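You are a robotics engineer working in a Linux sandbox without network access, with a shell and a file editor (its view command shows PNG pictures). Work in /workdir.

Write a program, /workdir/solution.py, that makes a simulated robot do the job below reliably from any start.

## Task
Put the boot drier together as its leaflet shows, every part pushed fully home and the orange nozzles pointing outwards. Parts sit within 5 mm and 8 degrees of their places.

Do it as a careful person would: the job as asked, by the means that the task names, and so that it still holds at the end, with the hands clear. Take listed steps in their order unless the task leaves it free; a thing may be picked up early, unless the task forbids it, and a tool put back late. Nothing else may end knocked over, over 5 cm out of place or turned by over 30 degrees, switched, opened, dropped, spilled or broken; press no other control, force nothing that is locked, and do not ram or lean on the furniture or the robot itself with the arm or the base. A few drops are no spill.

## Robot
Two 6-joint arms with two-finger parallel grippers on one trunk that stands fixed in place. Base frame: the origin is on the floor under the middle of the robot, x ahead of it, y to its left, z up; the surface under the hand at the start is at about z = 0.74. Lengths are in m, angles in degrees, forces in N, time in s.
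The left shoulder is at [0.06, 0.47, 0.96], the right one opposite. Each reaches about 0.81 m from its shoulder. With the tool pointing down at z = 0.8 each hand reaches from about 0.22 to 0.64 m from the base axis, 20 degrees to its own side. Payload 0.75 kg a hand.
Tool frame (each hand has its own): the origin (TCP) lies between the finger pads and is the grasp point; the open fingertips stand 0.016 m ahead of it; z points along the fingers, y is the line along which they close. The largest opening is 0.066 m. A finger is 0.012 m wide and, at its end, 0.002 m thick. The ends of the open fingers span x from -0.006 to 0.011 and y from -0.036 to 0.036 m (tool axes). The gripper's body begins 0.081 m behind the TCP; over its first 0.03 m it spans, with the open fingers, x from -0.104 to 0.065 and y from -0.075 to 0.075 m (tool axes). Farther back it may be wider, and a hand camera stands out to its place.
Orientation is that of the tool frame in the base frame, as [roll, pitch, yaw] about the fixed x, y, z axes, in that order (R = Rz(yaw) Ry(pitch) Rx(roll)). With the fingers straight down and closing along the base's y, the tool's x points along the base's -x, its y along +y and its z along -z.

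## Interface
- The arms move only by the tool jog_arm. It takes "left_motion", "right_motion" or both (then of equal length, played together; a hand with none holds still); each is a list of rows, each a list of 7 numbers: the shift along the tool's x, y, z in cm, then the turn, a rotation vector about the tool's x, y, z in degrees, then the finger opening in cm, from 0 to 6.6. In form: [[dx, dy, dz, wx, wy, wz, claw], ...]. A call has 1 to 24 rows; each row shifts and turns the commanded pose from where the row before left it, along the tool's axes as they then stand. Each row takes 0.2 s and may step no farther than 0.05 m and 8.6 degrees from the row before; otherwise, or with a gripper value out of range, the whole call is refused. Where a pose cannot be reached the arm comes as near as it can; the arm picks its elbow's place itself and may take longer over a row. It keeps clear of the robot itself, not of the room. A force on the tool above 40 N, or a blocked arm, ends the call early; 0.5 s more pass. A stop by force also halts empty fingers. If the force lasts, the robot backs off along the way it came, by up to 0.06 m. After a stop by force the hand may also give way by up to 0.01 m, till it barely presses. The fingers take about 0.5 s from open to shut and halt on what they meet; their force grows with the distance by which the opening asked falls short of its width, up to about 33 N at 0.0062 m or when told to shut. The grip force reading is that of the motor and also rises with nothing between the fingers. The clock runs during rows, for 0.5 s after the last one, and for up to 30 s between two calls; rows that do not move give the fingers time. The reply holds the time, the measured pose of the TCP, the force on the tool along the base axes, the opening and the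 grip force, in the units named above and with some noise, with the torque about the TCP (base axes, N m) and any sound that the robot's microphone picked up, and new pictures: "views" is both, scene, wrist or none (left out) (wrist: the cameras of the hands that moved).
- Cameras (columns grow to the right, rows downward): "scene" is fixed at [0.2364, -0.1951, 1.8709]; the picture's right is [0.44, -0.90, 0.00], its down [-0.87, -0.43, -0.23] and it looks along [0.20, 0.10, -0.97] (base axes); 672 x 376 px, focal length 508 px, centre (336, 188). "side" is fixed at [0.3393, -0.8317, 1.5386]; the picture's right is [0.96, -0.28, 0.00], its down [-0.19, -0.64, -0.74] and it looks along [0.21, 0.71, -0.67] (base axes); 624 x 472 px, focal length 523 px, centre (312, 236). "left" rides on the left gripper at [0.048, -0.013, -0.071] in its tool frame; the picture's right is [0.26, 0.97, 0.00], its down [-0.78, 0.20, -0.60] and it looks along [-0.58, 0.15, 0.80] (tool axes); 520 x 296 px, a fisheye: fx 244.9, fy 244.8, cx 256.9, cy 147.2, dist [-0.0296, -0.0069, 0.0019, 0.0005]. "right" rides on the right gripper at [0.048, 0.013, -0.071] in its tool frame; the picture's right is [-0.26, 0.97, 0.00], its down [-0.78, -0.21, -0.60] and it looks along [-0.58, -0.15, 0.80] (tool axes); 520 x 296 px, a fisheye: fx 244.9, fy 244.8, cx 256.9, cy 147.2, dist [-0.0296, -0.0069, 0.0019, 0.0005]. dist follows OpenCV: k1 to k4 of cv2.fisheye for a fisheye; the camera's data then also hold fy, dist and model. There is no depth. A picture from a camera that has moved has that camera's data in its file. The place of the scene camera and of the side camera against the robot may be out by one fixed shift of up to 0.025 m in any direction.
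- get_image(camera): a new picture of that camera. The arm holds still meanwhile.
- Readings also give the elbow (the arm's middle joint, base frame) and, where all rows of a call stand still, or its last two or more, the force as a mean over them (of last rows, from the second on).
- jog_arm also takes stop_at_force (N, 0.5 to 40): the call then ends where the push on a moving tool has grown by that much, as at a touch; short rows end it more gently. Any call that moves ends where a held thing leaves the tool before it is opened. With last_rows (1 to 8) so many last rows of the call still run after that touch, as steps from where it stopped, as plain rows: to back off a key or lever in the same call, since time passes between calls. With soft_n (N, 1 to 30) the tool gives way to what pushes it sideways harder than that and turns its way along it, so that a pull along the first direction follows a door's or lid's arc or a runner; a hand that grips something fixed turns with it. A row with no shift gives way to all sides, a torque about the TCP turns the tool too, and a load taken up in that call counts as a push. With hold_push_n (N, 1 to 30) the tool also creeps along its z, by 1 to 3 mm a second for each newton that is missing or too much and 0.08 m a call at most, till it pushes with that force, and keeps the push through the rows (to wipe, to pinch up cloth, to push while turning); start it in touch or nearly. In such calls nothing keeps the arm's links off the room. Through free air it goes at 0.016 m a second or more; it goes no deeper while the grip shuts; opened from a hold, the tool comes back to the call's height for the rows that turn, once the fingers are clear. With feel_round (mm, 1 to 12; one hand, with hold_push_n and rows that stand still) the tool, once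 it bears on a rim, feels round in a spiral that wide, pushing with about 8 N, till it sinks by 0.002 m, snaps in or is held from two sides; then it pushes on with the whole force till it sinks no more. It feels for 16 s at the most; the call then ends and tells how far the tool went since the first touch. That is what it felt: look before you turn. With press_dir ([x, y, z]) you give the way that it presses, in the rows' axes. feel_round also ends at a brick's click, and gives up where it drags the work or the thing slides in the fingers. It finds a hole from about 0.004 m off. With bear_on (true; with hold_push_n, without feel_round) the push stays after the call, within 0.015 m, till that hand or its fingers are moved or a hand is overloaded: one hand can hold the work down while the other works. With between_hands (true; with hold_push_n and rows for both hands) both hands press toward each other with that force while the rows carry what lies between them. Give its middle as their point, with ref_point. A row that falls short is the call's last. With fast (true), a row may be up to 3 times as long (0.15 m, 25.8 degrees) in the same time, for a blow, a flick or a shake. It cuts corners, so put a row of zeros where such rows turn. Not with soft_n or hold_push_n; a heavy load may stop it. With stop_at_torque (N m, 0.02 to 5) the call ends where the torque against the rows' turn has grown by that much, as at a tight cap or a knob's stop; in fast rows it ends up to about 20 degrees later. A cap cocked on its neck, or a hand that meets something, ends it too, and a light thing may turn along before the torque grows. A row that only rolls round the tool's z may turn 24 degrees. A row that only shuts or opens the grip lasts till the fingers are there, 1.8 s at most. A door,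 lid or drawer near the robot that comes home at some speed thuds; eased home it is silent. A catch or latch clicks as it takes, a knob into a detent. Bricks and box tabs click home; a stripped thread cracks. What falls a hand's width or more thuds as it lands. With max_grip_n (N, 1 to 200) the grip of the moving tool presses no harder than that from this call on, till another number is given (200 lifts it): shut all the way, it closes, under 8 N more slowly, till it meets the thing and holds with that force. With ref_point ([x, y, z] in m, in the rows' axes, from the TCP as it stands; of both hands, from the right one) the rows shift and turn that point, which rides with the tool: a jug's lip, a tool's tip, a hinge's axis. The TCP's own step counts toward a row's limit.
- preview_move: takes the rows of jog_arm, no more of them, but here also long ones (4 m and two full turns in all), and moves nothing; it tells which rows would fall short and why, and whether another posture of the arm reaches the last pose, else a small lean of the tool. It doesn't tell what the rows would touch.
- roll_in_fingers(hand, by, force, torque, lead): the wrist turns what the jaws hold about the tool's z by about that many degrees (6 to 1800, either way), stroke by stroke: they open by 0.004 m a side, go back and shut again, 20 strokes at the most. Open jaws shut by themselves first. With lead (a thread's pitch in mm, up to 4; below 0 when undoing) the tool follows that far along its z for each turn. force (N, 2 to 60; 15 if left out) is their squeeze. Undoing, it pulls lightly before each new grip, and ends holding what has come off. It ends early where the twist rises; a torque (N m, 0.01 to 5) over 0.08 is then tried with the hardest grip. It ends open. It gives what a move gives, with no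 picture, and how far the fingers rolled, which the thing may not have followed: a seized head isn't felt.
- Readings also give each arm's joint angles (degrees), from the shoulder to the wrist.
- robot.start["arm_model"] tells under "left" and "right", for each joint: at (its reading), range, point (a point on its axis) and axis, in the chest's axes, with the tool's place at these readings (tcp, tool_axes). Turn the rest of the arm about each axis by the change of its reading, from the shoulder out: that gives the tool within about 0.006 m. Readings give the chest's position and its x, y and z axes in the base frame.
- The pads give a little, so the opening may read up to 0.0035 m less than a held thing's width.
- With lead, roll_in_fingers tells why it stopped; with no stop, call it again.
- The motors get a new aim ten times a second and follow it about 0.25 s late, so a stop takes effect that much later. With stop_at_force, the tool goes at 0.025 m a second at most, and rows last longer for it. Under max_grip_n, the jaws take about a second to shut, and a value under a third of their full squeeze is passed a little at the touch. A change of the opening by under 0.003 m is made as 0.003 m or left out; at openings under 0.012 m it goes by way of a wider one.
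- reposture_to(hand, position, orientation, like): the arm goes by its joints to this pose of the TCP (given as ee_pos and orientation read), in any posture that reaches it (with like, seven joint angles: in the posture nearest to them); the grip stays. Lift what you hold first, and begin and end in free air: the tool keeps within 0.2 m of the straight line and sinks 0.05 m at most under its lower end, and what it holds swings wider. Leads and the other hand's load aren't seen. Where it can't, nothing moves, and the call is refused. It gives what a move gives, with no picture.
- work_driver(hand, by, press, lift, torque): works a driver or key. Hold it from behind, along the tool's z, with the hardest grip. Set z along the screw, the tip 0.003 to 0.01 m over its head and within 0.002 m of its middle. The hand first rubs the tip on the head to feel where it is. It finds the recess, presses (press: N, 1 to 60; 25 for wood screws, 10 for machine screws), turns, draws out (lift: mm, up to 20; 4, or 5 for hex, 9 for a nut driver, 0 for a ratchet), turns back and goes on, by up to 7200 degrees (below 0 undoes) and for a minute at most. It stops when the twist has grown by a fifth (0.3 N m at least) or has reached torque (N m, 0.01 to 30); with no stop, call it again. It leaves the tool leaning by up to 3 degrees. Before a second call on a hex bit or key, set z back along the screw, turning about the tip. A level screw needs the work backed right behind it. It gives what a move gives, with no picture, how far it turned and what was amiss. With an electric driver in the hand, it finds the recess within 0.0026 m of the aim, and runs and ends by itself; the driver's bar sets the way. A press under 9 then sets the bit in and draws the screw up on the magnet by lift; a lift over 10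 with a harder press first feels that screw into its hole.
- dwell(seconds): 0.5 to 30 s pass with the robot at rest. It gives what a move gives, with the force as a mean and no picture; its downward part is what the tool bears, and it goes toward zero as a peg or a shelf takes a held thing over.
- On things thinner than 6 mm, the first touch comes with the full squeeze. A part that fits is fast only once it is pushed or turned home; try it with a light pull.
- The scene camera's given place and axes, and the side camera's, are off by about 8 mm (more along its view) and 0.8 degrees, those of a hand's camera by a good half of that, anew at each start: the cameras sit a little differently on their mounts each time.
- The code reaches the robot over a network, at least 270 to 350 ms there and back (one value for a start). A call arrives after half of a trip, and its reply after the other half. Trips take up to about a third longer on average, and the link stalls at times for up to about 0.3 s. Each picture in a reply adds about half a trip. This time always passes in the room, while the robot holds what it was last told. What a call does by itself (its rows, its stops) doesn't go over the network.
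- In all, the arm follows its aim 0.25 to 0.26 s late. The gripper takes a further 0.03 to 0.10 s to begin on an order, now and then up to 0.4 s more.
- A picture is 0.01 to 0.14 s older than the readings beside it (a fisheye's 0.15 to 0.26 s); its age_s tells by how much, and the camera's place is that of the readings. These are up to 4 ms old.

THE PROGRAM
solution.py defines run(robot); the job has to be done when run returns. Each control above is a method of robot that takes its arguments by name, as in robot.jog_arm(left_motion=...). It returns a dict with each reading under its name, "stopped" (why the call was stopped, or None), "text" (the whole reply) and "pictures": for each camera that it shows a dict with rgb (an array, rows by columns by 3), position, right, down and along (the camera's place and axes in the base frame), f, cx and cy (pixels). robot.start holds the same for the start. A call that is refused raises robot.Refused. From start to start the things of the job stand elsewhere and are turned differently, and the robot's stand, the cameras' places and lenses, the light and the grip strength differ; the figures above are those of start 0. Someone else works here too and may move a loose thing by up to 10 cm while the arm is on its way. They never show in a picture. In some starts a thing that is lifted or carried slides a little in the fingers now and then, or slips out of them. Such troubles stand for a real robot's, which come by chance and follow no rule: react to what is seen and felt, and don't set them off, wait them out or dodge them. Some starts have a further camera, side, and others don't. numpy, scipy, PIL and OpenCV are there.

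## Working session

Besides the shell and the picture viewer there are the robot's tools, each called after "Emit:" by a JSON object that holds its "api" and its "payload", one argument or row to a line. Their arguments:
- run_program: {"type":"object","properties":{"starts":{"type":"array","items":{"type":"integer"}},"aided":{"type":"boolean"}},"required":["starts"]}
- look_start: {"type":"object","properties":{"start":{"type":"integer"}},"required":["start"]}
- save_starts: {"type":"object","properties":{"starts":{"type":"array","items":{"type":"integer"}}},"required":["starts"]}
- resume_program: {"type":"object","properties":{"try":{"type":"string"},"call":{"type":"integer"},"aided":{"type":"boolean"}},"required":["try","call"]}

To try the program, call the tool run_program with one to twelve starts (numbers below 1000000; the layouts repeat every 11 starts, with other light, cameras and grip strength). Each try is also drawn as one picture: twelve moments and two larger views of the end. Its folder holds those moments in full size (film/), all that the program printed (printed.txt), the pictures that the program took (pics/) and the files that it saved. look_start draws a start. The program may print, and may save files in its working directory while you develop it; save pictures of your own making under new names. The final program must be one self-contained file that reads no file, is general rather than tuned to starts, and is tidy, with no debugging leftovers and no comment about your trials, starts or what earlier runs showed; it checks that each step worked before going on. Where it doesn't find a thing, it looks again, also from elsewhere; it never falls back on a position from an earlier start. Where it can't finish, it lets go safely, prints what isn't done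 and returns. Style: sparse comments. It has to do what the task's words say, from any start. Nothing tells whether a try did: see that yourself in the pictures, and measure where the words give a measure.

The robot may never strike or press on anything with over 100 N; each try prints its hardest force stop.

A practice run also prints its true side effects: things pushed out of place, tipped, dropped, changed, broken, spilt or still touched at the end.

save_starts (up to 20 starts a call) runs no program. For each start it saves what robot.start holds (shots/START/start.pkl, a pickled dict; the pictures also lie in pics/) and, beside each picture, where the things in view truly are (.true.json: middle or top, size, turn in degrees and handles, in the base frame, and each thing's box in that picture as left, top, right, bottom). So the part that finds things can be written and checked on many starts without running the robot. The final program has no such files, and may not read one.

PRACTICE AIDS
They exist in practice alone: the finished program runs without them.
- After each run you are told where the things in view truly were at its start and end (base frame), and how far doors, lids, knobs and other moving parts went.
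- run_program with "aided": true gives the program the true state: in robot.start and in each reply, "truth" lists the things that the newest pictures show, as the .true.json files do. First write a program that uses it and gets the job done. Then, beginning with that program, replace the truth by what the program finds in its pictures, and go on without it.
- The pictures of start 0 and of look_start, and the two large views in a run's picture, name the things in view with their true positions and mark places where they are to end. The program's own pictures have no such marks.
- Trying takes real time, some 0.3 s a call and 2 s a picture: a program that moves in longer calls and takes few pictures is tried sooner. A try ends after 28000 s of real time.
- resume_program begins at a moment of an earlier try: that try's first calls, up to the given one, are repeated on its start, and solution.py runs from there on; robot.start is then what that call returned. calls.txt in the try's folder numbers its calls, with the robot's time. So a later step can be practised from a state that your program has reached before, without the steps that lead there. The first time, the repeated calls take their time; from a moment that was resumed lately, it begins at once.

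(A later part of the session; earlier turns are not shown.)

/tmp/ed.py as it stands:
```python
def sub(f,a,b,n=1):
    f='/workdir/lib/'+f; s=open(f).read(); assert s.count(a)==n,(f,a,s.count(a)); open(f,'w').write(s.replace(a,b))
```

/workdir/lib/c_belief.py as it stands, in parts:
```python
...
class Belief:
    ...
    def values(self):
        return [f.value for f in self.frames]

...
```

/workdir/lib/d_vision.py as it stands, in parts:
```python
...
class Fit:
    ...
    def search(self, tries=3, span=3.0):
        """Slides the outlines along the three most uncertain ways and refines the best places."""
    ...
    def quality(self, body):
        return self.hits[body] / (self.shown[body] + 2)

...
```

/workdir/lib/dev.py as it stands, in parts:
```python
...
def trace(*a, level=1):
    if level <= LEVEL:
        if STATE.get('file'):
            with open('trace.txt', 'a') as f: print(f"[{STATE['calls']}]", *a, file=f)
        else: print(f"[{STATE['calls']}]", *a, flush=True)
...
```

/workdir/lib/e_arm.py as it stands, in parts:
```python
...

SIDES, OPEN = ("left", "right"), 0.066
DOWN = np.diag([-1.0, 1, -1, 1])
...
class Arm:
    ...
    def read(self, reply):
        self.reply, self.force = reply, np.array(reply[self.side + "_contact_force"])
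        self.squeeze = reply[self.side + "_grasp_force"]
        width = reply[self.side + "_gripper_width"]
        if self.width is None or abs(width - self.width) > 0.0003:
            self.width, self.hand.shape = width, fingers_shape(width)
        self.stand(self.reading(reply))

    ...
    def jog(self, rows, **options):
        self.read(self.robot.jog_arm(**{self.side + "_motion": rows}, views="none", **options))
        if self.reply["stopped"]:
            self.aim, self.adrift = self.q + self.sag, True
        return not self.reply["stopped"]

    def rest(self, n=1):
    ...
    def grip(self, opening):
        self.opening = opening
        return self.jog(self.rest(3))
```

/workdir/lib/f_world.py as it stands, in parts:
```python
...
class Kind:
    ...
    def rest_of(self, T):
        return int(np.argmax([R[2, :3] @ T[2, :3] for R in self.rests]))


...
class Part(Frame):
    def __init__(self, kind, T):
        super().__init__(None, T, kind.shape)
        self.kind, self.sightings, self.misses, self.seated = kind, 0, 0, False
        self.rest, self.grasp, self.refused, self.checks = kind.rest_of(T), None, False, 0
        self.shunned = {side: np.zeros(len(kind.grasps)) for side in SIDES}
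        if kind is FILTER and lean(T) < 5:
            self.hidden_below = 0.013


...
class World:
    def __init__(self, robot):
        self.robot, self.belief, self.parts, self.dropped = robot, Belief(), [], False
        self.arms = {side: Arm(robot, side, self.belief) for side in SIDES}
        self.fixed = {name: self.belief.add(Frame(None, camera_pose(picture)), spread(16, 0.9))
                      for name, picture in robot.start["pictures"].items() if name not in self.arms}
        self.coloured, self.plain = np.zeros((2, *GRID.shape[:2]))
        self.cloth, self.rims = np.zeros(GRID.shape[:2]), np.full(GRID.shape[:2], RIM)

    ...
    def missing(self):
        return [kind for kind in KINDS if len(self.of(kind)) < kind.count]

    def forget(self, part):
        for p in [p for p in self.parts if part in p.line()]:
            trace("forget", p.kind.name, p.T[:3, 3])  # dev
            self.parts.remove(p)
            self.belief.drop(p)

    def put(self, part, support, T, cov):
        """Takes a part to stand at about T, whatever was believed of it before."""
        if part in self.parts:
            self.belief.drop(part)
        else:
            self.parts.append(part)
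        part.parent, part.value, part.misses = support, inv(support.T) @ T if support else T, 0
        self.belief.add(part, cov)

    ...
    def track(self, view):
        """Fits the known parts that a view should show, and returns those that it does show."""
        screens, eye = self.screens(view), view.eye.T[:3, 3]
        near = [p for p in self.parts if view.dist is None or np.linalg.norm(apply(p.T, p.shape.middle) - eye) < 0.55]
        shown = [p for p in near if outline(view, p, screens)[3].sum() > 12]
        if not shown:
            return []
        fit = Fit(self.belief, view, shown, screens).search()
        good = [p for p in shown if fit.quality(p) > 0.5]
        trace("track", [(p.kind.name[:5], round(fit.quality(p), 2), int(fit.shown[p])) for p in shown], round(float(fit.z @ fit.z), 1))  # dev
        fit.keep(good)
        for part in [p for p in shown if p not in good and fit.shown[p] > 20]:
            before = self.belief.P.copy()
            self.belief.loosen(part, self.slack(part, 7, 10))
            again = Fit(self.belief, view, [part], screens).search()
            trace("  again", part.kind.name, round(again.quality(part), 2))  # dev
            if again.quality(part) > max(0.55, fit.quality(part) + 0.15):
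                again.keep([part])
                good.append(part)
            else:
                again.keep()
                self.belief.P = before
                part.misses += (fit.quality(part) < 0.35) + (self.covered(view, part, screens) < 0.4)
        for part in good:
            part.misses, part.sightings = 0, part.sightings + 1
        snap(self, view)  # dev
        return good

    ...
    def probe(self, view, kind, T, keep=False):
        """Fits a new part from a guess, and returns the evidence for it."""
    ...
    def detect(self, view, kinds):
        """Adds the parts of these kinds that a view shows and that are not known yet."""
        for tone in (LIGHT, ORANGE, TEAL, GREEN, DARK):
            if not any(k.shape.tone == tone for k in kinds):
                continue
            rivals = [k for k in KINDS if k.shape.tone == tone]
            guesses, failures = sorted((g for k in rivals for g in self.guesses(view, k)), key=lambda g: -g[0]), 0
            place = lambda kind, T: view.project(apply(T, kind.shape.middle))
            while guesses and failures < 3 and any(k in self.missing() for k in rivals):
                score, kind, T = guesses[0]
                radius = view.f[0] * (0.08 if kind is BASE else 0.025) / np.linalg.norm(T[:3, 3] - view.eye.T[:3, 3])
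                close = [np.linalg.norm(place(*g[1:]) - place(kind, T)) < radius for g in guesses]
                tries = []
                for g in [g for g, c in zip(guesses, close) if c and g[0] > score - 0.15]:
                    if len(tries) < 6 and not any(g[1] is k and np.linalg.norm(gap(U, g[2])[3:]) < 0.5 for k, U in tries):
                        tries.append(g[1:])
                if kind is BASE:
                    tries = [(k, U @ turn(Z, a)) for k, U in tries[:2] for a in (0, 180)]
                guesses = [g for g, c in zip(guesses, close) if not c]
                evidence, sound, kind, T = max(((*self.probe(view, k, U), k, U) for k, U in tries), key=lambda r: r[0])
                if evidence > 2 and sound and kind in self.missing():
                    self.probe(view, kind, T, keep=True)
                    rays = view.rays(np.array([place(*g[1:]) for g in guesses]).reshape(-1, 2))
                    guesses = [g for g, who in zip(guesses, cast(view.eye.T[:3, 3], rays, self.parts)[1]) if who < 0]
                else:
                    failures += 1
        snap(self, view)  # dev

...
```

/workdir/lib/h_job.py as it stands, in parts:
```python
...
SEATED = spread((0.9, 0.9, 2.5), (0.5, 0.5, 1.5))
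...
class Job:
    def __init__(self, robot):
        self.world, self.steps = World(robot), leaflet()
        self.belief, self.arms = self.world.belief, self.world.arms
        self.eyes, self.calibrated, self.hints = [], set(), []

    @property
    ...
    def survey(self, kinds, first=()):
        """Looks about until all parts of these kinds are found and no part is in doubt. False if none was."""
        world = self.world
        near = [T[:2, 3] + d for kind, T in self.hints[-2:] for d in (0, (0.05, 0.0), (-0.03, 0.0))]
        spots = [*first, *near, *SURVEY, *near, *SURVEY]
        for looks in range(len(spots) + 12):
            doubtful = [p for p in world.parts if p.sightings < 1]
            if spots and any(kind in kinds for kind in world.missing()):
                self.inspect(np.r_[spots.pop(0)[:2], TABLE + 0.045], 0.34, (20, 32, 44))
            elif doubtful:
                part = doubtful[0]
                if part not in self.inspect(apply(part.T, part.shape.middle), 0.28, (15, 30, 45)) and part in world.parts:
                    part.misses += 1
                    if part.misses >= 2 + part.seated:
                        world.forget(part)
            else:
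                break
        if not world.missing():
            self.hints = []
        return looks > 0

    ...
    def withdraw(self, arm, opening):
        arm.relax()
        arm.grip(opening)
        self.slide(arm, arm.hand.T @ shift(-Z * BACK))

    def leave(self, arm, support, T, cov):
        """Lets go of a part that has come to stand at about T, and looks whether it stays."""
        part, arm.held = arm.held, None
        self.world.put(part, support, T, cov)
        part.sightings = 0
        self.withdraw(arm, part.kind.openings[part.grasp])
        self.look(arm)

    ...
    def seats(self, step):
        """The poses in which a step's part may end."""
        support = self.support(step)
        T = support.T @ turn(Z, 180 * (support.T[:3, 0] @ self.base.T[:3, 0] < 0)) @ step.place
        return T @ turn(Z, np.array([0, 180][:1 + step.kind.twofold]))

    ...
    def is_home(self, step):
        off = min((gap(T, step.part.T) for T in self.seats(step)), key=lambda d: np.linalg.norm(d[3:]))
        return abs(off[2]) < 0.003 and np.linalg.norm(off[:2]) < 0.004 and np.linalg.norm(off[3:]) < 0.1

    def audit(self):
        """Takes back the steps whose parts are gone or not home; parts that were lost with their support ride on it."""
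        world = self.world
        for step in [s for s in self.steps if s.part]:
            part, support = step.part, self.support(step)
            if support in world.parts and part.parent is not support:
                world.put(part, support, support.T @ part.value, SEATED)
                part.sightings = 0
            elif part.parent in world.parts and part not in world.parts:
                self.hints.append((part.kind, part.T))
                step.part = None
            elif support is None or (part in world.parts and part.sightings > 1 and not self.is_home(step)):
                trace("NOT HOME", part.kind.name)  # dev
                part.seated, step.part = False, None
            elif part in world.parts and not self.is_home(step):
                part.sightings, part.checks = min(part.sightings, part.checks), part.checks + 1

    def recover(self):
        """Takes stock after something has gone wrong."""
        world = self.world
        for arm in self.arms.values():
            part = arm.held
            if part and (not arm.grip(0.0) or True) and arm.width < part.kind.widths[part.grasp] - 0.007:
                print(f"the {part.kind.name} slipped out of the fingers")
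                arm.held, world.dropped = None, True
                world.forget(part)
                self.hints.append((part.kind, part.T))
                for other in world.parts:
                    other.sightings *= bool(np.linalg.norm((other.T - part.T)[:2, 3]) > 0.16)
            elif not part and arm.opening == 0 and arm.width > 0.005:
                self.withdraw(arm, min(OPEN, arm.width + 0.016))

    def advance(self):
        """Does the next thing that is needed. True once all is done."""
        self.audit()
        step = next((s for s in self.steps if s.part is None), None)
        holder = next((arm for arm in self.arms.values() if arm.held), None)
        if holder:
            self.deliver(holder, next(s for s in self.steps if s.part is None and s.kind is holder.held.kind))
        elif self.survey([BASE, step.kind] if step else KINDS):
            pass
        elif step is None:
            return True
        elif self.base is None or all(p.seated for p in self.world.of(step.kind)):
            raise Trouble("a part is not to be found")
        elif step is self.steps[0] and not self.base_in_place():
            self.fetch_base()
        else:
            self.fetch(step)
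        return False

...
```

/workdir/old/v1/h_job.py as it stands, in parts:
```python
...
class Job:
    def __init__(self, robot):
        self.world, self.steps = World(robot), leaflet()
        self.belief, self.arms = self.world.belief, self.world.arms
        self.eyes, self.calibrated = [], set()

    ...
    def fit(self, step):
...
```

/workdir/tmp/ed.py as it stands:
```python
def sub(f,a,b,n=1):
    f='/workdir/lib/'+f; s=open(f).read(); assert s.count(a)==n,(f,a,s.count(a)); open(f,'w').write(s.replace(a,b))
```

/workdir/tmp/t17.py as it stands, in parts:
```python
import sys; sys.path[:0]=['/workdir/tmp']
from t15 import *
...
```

```bash
cd /workdir; python - <<'EOF'
import sys; sys.path[:0]=['/workdir/tmp']
from ed import sub
f='h_job.py'
s=open('lib/'+f).read()
i,j=s.index('    def audit('),s.index('    def advance(')
s=s[:i]+'''    def audit(self):
        """Takes back the steps whose parts are gone or not home. Parts that were lost with the base ride on it."""
        world, moved = self.world, []
        for step in [s for s in self.steps if s.part and self.base]:
            part, support = step.part, self.support(step)
            if support and (support is not part.parent or support in moved):
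                world.put(part, support, support.T @ part.value, SEATED)
                moved.append(part)
            elif part not in world.parts:
                world.hints.append((part.kind, part.T))
                step.part = None
            elif not self.is_home(step) and not any(p.parent is part for p in world.parts):
                trace("NOT HOME", part.kind.name, part.doubted)  # dev
                if part.doubted:
                    part.seated, step.part = False, None
                part.sightings, part.doubted = 0, not part.doubted

    def recover(self):
        """Takes stock after something has gone wrong."""
        world = self.world
        for arm in self.arms.values():
            part = arm.held
            if part:
                arm.grip(0.0)
            if part and arm.width < EMPTY:
                print(f"the {part.kind.name} slipped out of the fingers")
                arm.held, world.dropped = None, True
                world.forget(part)
                step = self.next_step(part.kind)
                world.hints += [(part.kind, self.seats(step)[0]), (part.kind, part.T)]
                for other in world.parts:
                    other.sightings *= bool(np.linalg.norm((other.T - part.T)[:2, 3]) > 0.16)
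            elif not part and arm.opening == 0 and arm.width > EMPTY:
                self.withdraw(arm, min(OPEN, arm.width + 0.016))

    def next_step(self, kind=None):
        return next((s for s in self.steps if s.part is None and kind in (None, s.kind)), None)

'''+s[j:]
open('lib/'+f,'w').write(s)
sub(f,'''        step = next((s for s in self.steps if s.part is None), None)
        holder = next((arm for arm in self.arms.values() if arm.held), None)
''','''        step, holder = self.next_step(), next((arm for arm in self.arms.values() if arm.held), None)
''')
sub(f,'next(s for s in self.steps if s.part is None and s.kind is holder.held.kind))','self.next_step(holder.held.kind))')
sub(f,'self.eyes, self.calibrated, self.hints = [], set(), []','self.eyes, self.calibrated = [], set()')
sub(f,'''        near = [T[:2, 3] + d for kind, T in self.hints[-2:] for d in (0, (0.05, 0.0), (-0.03, 0.0))]
''','''        near = [T[:2, 3] for kind, T in world.hints[::-1] for _ in range(3)][:6]
''')
sub(f,'            self.hints = []\n','            world.hints = []\n')
sub(f,'''        part.sightings = 0
        self.withdraw(arm, part.kind.openings[part.grasp])''','''        self.withdraw(arm, part.kind.openings[part.grasp])''')
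f='f_world.py'
sub(f,'self.refused, self.checks = kind.rest_of(T), None, False, 0','self.refused, self.doubted = kind.rest_of(T), None, False, False')
sub(f,'''        self.robot, self.belief, self.parts, self.dropped = robot, Belief(), [], False
''','''        self.robot, self.belief, self.parts, self.hints, self.dropped = robot, Belief(), [], [], False
''')
sub(f,'''part.parent, part.value, part.misses = support, inv(support.T) @ T if support else T, 0''','''part.parent, part.value = support, inv(support.T) @ T if support else T
        part.sightings = part.misses = 0''')
sub(f,'''part.misses += (fit.quality(part) < 0.35) + (''','''part.misses += (fit.quality(part) < 0.35 and not part.seated) + (''')
sub(f,'''        for tone in (LIGHT, ORANGE, TEAL, GREEN, DARK):
''','''        for kind, T in self.hints:
            if kind in self.missing():
                self.probe(view, kind, T, keep=True)
        for tone in (LIGHT, ORANGE, TEAL, GREEN, DARK):
''')
f='e_arm.py'
sub(f,'SIDES, OPEN = ("left", "right"), 0.066','SIDES, OPEN, EMPTY = ("left", "right"), 0.066, 0.004')
sub(f,'''        return not self.reply["stopped"]
''','''        return not self.reply["stopped"] and not (self.held and self.width < EMPTY)
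''')
EOF
OMP_NUM_THREADS=1 python -c "import solution"; cat > tmp/ev.py <<'EOF'
"""Short digest of runs: python tmp/ev.py RUN"""
import sys,glob,re
for d in sorted(glob.glob(f'/workdir/runs/{sys.argv[1]}_start*'),key=lambda d:int(d.split('start')[1])):
    L=open(d+'/trace.txt').read().split('\n'); out=[]; cur=''
    for l in L:
        m=re.match(r'\[(\d+)\] +(\S+) ?(.*)',l)
        if not m:
            if 'Error' in l or 'Trouble:' in l: out.append('EXC '+l[:100])
            continue
        n,k,r=m.groups()
        if k=='haul': out.append('h')
        elif k=='FETCH': out.append(f"\n   {n}:{r.split()[0][:3]}"+re.search(r' (\S+) (left|right)',r).group(0)[:-3].rstrip('ie'))
        elif k=='blocked': out.append('BLK'+re.search(r'\[(.*?)\]',r).group(1).split().__getitem__(slice(0,3)).__repr__().replace("'",''))
        elif k=='SEATED': out.append('ok'+re.search(r' (\d) \[',r).group(1)+' z'+re.search(r'\[(.*?)\]',r).group(1).split()[2])
        elif k in('TROUBLE','forget','NOT','SET','OFF'): out.append(f'{n}:{k} {r[:90]}')
    s=' '.join(out)
    s=re.sub(r'\n   (\d+:\w+ \S+ \w+ ok[1-9] z\S+) (?=\n|$)',r'| \1 ',s+' ')
    print(d.split('/')[-1],L[-2].split()[0],s)
EOF
```

```text
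(no output)
```

Emit:
{"api": "run_program", "payload": {
  "starts": [22,25,26,27]
}}

```text
start 22: the program ran to its end; ended at 1161 s after 543 calls; force stops 1, the hardest at 40 N; side effects: none; picture: runs/021_start22/film.png
truly, at the start (base frame, m): boot drier base middle [0.587, 0.042, 0.777], turned -83.0 degrees; long pipe middle [0.582, 0.335, 0.823], turned -89.0 degrees; short pipe middle [0.492, 0.334, 0.788], turned -89.0 degrees; boot nozzle middle [0.526, -0.228, 0.783], turned -84.0 degrees; glove paddle middle [0.442, -0.241, 0.788], turned -84.0 degrees; long pipe middle [0.583, 0.245, 0.823], turned -89.0 degrees; short pipe middle [0.493, 0.244, 0.788], turned -89.0 degrees; boot nozzle middle [0.537, -0.333, 0.783], turned -84.0 degrees; glove paddle middle [0.467, -0.325, 0.788], turned -45.0 degrees; charcoal filter middle [0.631, -0.273, 0.774], turned -84.0 degrees; nozzle tray middle [0.542, -0.283, 0.748], turned -84.0 degrees; pipe tray middle [0.538, 0.289, 0.746], turned -89.0 degrees
truly, at the end (base frame, m): boot drier base middle [0.29, -0.013, 0.777], turned -92.0 degrees; long pipe middle [0.332, -0.084, 0.876], turned -92.0 degrees; short pipe middle [0.255, 0.057, 0.841], turned 88.0 degrees; boot nozzle middle [0.336, 0.069, 0.976], turned 89.0 degrees; glove paddle middle [0.253, -0.082, 0.911], turned -91.0 degrees; long pipe middle [0.336, 0.055, 0.876], turned -91.0 degrees; short pipe middle [0.252, -0.082, 0.841], turned 88.0 degrees; boot nozzle middle [0.332, -0.098, 0.976], turned -92.0 degrees; glove paddle middle [0.256, 0.058, 0.911], turned -91.0 degrees; charcoal filter middle [0.294, -0.014, 0.79], turned -91.0 degrees; teal towel middle [0.555, 0.592, 0.761], its own corners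 [[0.572, 0.6, 0.743], [0.666, 0.631, 0.754], [0.521, 0.617, 0.777], [0.407, 0.65, 0.743]], 24% lying open; yellow t-shirt middle [0.583, -0.551, 0.772], its own corners (two of the hem, then the upper outer ends) [[0.504, -0.555, 0.741], [0.576, -0.547, 0.741], [0.632, -0.649, 0.741], [0.528, -0.474, 0.741]], the middle of its top edge [0.667, -0.573, 0.745], 21% lying open; pipe tray middle [0.535, 0.289, 0.746], turned -89.0 degrees
the right arm did not get there: stopped in row 8 (right hand): the force on the tool passed its limit at 40 N (the readings are from after the stop); the commanded pose is now the measured one

start 25: the program ran to its end; ended at 1104 s after 527 calls; force stops 1, the hardest at 40 N; side effects: none; picture: runs/021_start25/film.png
truly, at the start (base frame, m): boot drier base middle [0.579, 0.127, 0.777], turned -90.0 degrees; long pipe middle [0.602, 0.412, 0.823], turned -93.0 degrees; short pipe middle [0.512, 0.416, 0.788], turned -93.0 degrees; boot nozzle middle [0.551, -0.1, 0.783], turned -92.0 degrees; glove paddle middle [0.465, -0.102, 0.788], turned -92.0 degrees; long pipe middle [0.597, 0.322, 0.823], turned -93.0 degrees; short pipe middle [0.507, 0.326, 0.788], turned -93.0 degrees; boot nozzle middle [0.68, -0.21, 0.783], turned -5.0 degrees; glove paddle middle [0.474, -0.306, 0.784], turned 126.0 degrees; charcoal filter middle [0.649, -0.159, 0.774], turned -92.0 degrees; nozzle tray middle [0.559, -0.156, 0.748], turned -92.0 degrees
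truly, at the end (base frame, m): boot drier base middle [0.298, -0.014, 0.777], turned -88.0 degrees; long pipe middle [0.344, -0.083, 0.876], turned -88.0 degrees; short pipe middle [0.264, -0.085, 0.841], turned 91.0 degrees; boot nozzle middle [0.344, -0.097, 0.976], turned -88.0 degrees; glove paddle middle [0.26, 0.054, 0.911], turned -88.0 degrees; long pipe middle [0.34, 0.057, 0.876], turned -88.0 degrees; short pipe middle [0.26, 0.054, 0.841], turned 92.0 degrees; boot nozzle middle [0.339, 0.07, 0.976], turned 92.0 degrees; glove paddle middle [0.264, -0.085, 0.911], turned 91.0 degrees; charcoal filter middle [0.303, -0.014, 0.79], turned -88.0 degrees; yellow t-shirt middle [0.583, -0.451, 0.772], its own corners (two of the hem, then the upper outer ends) [[0.504, -0.455, 0.741], [0.576, -0.447, 0.741], [0.632, -0.549, 0.741], [0.528, -0.374, 0.741]], the middle of its top edge [0.667, -0.473, 0.745], 21% lying open; pipe tray middle [0.551, 0.377, 0.746], turned -95.0 degrees

start 26: the program ran to its end; ended at 920 s after 447 calls; force stops 1, the hardest at 40 N; side effects: none; picture: runs/021_start26/film.png
truly, at the start (base frame, m): boot drier base middle [0.598, 0.129, 0.777], turned -88.0 degrees; long pipe middle [0.602, 0.423, 0.823], turned -99.0 degrees; short pipe middle [0.513, 0.437, 0.788], turned -99.0 degrees; boot nozzle middle [0.524, -0.111, 0.783], turned -91.0 degrees; glove paddle middle [0.439, -0.113, 0.788], turned -91.0 degrees; long pipe middle [0.588, 0.334, 0.823], turned -99.0 degrees; short pipe middle [0.499, 0.348, 0.788], turned -99.0 degrees; boot nozzle middle [0.631, -0.241, 0.783], turned 75.0 degrees; glove paddle middle [0.539, -0.237, 0.788], turned -117.0 degrees; charcoal filter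 middle [0.623, -0.169, 0.774], turned -91.0 degrees; yellow t-shirt middle [0.583, -0.451, 0.772], its own corners (two of the hem, then the upper outer ends) [[0.504, -0.455, 0.741], [0.576, -0.447, 0.741], [0.632, -0.549, 0.741], [0.528, -0.374, 0.741]], the middle of its top edge [0.667, -0.473, 0.745], 21% lying open; teal towel middle [0.555, 0.692, 0.761], its own corners [[0.572, 0.7, 0.743], [0.666, 0.731, 0.754], [0.521, 0.717, 0.777], [0.407, 0.75, 0.743]], 24% lying open
truly, at the end (base frame, m): boot drier base middle [0.29, -0.002, 0.777], turned -89.0 degrees; long pipe middle [0.336, -0.072, 0.876], turned -89.0 degrees; short pipe middle [0.253, 0.067, 0.841], turned 91.0 degrees; boot nozzle middle [0.335, -0.085, 0.976], turned -89.0 degrees; glove paddle middle [0.253, 0.066, 0.911], turned -89.0 degrees; long pipe middle [0.333, 0.068, 0.876], turned 91.0 degrees; short pipe middle [0.256, -0.073, 0.841], turned 91.0 degrees; boot nozzle middle [0.333, 0.082, 0.976], turned 91.0 degrees; glove paddle middle [0.256, -0.073, 0.911], turned -89.0 degrees; charcoal filter middle [0.295, -0.002, 0.79], turned -89.0 degrees; yellow t-shirt middle [0.583, -0.451, 0.772], its own corners (two of the hem, then the upper outer ends) [[0.504, -0.455, 0.741], [0.576, -0.447, 0.741], [0.632, -0.549, 0.741], [0.528, -0.374, 0.741]], the middle of its top edge [0.667, -0.473, 0.745], 21% lying open; pipe tray middle [0.55, 0.386, 0.746], turned -99.0 degrees
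the left arm did not get there: stopped in row 3 (left hand): the force on the tool passed its limit at 40 N (the readings are from after the stop); the commanded pose is now the measured one

start 27: the program ran to its end; ended at 2819 s after 1248 calls; force stops 1, the hardest at 43 N; side effects: none; picture: runs/021_start27/film.png
truly, at the start (base frame, m): boot drier base middle [0.58, -0.015, 0.777], turned -95.0 degrees; long pipe middle [0.603, 0.32, 0.823], turned -94.0 degrees; short pipe middle [0.513, 0.327, 0.788], turned -94.0 degrees; boot nozzle middle [0.556, -0.253, 0.783], turned -89.0 degrees; glove paddle middle [0.471, -0.259, 0.788], turned -89.0 degrees; long pipe middle [0.596, 0.23, 0.823], turned -94.0 degrees; short pipe middle [0.506, 0.237, 0.788], turned -94.0 degrees; boot nozzle middle [0.516, -0.465, 0.779], turned 53.0 degrees; glove paddle middle [0.474, -0.363, 0.788], turned -89.0 degrees; charcoal filter middle [0.658, -0.307, 0.774], turned -89.0 degrees; teal towel middle [0.555, 0.542, 0.761], its own corners [[0.572, 0.55, 0.743], [0.666, 0.581, 0.754], [0.521, 0.567, 0.777], [0.407, 0.6, 0.743]], 24% lying open; nozzle tray middle [0.568, -0.309, 0.748], turned -89.0 degrees
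truly, at the end (base frame, m): boot drier base middle [0.285, -0.001, 0.777], turned -89.0 degrees; long pipe middle [0.331, -0.07, 0.876], turned -89.0 degrees; short pipe middle [0.251, -0.072, 0.841], turned 90.0 degrees; boot nozzle middle [0.331, -0.085, 0.976], turned -89.0 degrees; glove paddle middle [0.251, -0.071, 0.911], turned -90.0 degrees; long pipe middle [0.328, 0.069, 0.876], turned -89.0 degrees; short pipe middle [0.248, 0.068, 0.841], turned -89.0 degrees; boot nozzle middle [0.327, 0.083, 0.976], turned 91.0 degrees; glove paddle middle [0.248, 0.068, 0.911], turned -89.0 degrees; charcoal filter middle [0.289, -0.002, 0.79], turned 91.0 degrees; teal towel middle [0.555, 0.542, 0.761], its own corners [[0.572, 0.55, 0.743], [0.666, 0.581, 0.754], [0.521, 0.567, 0.777], [0.407, 0.6, 0.743]], 24% lying open; yellow t-shirt middle [0.583, -0.601, 0.772], its own corners (two of the hem, then the upper outer ends) [[0.504, -0.605, 0.741], [0.576, -0.597, 0.741], [0.632, -0.699, 0.741], [0.528, -0.524, 0.741]], the middle of its top edge [0.667, -0.623, 0.745], 21% lying open
the left arm did not get there: stopped in row 6 (left hand): the force on the tool passed its limit at 43 N (the readings are from after the stop); the commanded pose is now the measured one
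the left arm did not get there: stopped in row 7 (left hand): the held thing left the tool; the commanded pose is now the measured one
the long pipe slipped out of the fingers
```

```bash
cd /workdir; python tmp/ev.py 021
```

```text
021_start22 [542] h h h h h | 122:fil 3.2 r ok1 z-1.2 
   158:lon 0.0 l BLK[-2.3, -1.2, 18.2] BLK[-1.3, -0.3, 18.4] ok1 z-0.1 | 222:lon 0.0 l ok1 z-0.5 
   258:noz 1.8 r BLK[4.3, 1.1, 17.2] 308:TROUBLE the right arm did not get there: stopped in row 8 (right hand): the force on the tool pass ok1 z-1.2 | 336:noz 8.7 r ok1 z-0.3 | 371:sho 1.3 l ok1 z0.5 
   412:sho 0.0 l BLK[0.5, 0.7, 17.3] ok1 z0.7 | 459:pad 1.8 r ok1 z-1. | 504:pad 2.8 r ok1 z-1.7 
021_start25 [527] h h 58:forget base [0.436 0.136 0.74 ] h h h h h h | 175:fil 7.8 r ok1 z-1.9 | 222:lon 0.0 l ok1 z-0.4 | 268:lon 0.0 l ok1 z-1. | 297:noz 1.0 r ok1 z-0.5 | 336:noz 1.3 r ok1 z-0.5 | 373:sho 1.5 l ok1 z-0. | 411:sho 0.0 l ok1 z0.1 | 449:pad 1.8 r ok1 z-0.6 | 490:pad 2.9 r ok1 z-0.9 
021_start26 [447] h h h h | 94:fil 8.7 r ok1 z-1.8 | 140:lon 0.1 l ok1 z0.9 
   190:lon 0.0 l 216:TROUBLE the left arm did not get there: stopped in row 3 (left hand): the force on the tool passed ok1 z0.4 | 237:noz 0.6 r ok1 z-0.9 | 272:noz 0.6 r ok1 z-0.2 | 314:sho 1.3 l ok1 z1.2 | 349:sho 0.0 l ok1 z0.7 | 383:pad 1.9 r ok1 z-0.6 | 417:pad 2.9 r ok1 z0.8 
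021_start27 [1247] h h h h 90:forget base [ 0.43  -0.001  0.74 ] h h 
   137:fil 2.7 r ok0 z0. | 169:lon 0.0 l ok1 z0.4 
   206:lon 0.0 l 229:TROUBLE the left arm did not get there: stopped in row 6 (left hand): the force on the tool passed 235:TROUBLE the left arm did not get there: stopped in row 7 (left hand): the held thing left the tool 236:forget long pipe [0.324 0.059 0.812] 246:forget filter [ 0.291 -0.006  0.76 ] 254:forget filter [ 0.285 -0.001  0.765] 309:forget filter [ 0.296 -0.003  0.763] 345:forget filter [ 0.297 -0.007  0.772] 389:forget filter [ 0.297 -0.006  0.771] 433:forget filter [ 0.297 -0.007  0.772] 477:forget filter [ 0.296 -0.007  0.772] 521:forget filter [ 0.296 -0.007  0.772] 565:forget filter [ 0.296 -0.007  0.772] 609:forget filter [ 0.296 -0.007  0.772] 653:forget filter [ 0.296 -0.007  0.772] 697:forget filter [ 0.296 -0.007  0.772] 741:forget filter [ 0.296 -0.007  0.772] 750:forget filter [ 0.286 -0.002  0.766] 788:forget filter [ 0.296 -0.007  0.772] 797:forget filter [ 0.286 -0.001  0.766] 835:forget filter [ 0.296 -0.007  0.772] 844:forget filter [ 0.287 -0.002  0.766] 882:forget filter [ 0.296 -0.007  0.771] 891:forget filter [ 0.287 -0.002  0.766] 929:forget filter [ 0.296 -0.007  0.771] 
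   938:fil 2.7 r BLK[-5.4, 1.6, 35.3] ok1 z-2.1 | 1001:lon 4.5 l ok1 z0.9 | 1032:noz 0.0 r ok1 z-0.7 | 1077:noz 0.0 r ok1 z-1. | 1106:sho 1.3 l ok1 z0.7 | 1145:sho 0.0 l ok1 z1. | 1173:pad 2.0 r ok1 z-1.1 | 1209:pad 2.4 r ok1 z-2.9 
```

```bash
cd /workdir; ls; wc -l lib/*.py head.py solution.py; cat head.py; ls runs | tail -20
```

```text
head.py
lib
old
pics
runs
shots
solution.py
src
start0
tmp
tools.py
  127 lib/a_geometry.py
  173 lib/b_shapes.py
  104 lib/c_belief.py
  244 lib/d_vision.py
   87 lib/dev.py
  212 lib/e_arm.py
  280 lib/f_world.py
  156 lib/g_plan.py
  425 lib/h_job.py
    7 head.py
    8 solution.py
 1823 total
import os; os.environ['OMP_NUM_THREADS']='1'; os.environ['OPENBLAS_NUM_THREADS']='1'
import sys; sys.path.insert(0,'/workdir/lib')
import cv2; cv2.setNumThreads(1)
import dev
from h_job import *
import h_job
def run(robot): dev.guarded(main, robot)
008_start21
009_start22
009_start25
010_start22
011_start22
011_start25
012_start22
013_start22
014_start22
015_start22
016_start22
017_start22
018_start22
019_start22
020_start22
020_start25
021_start22
021_start25
021_start26
021_start27
```

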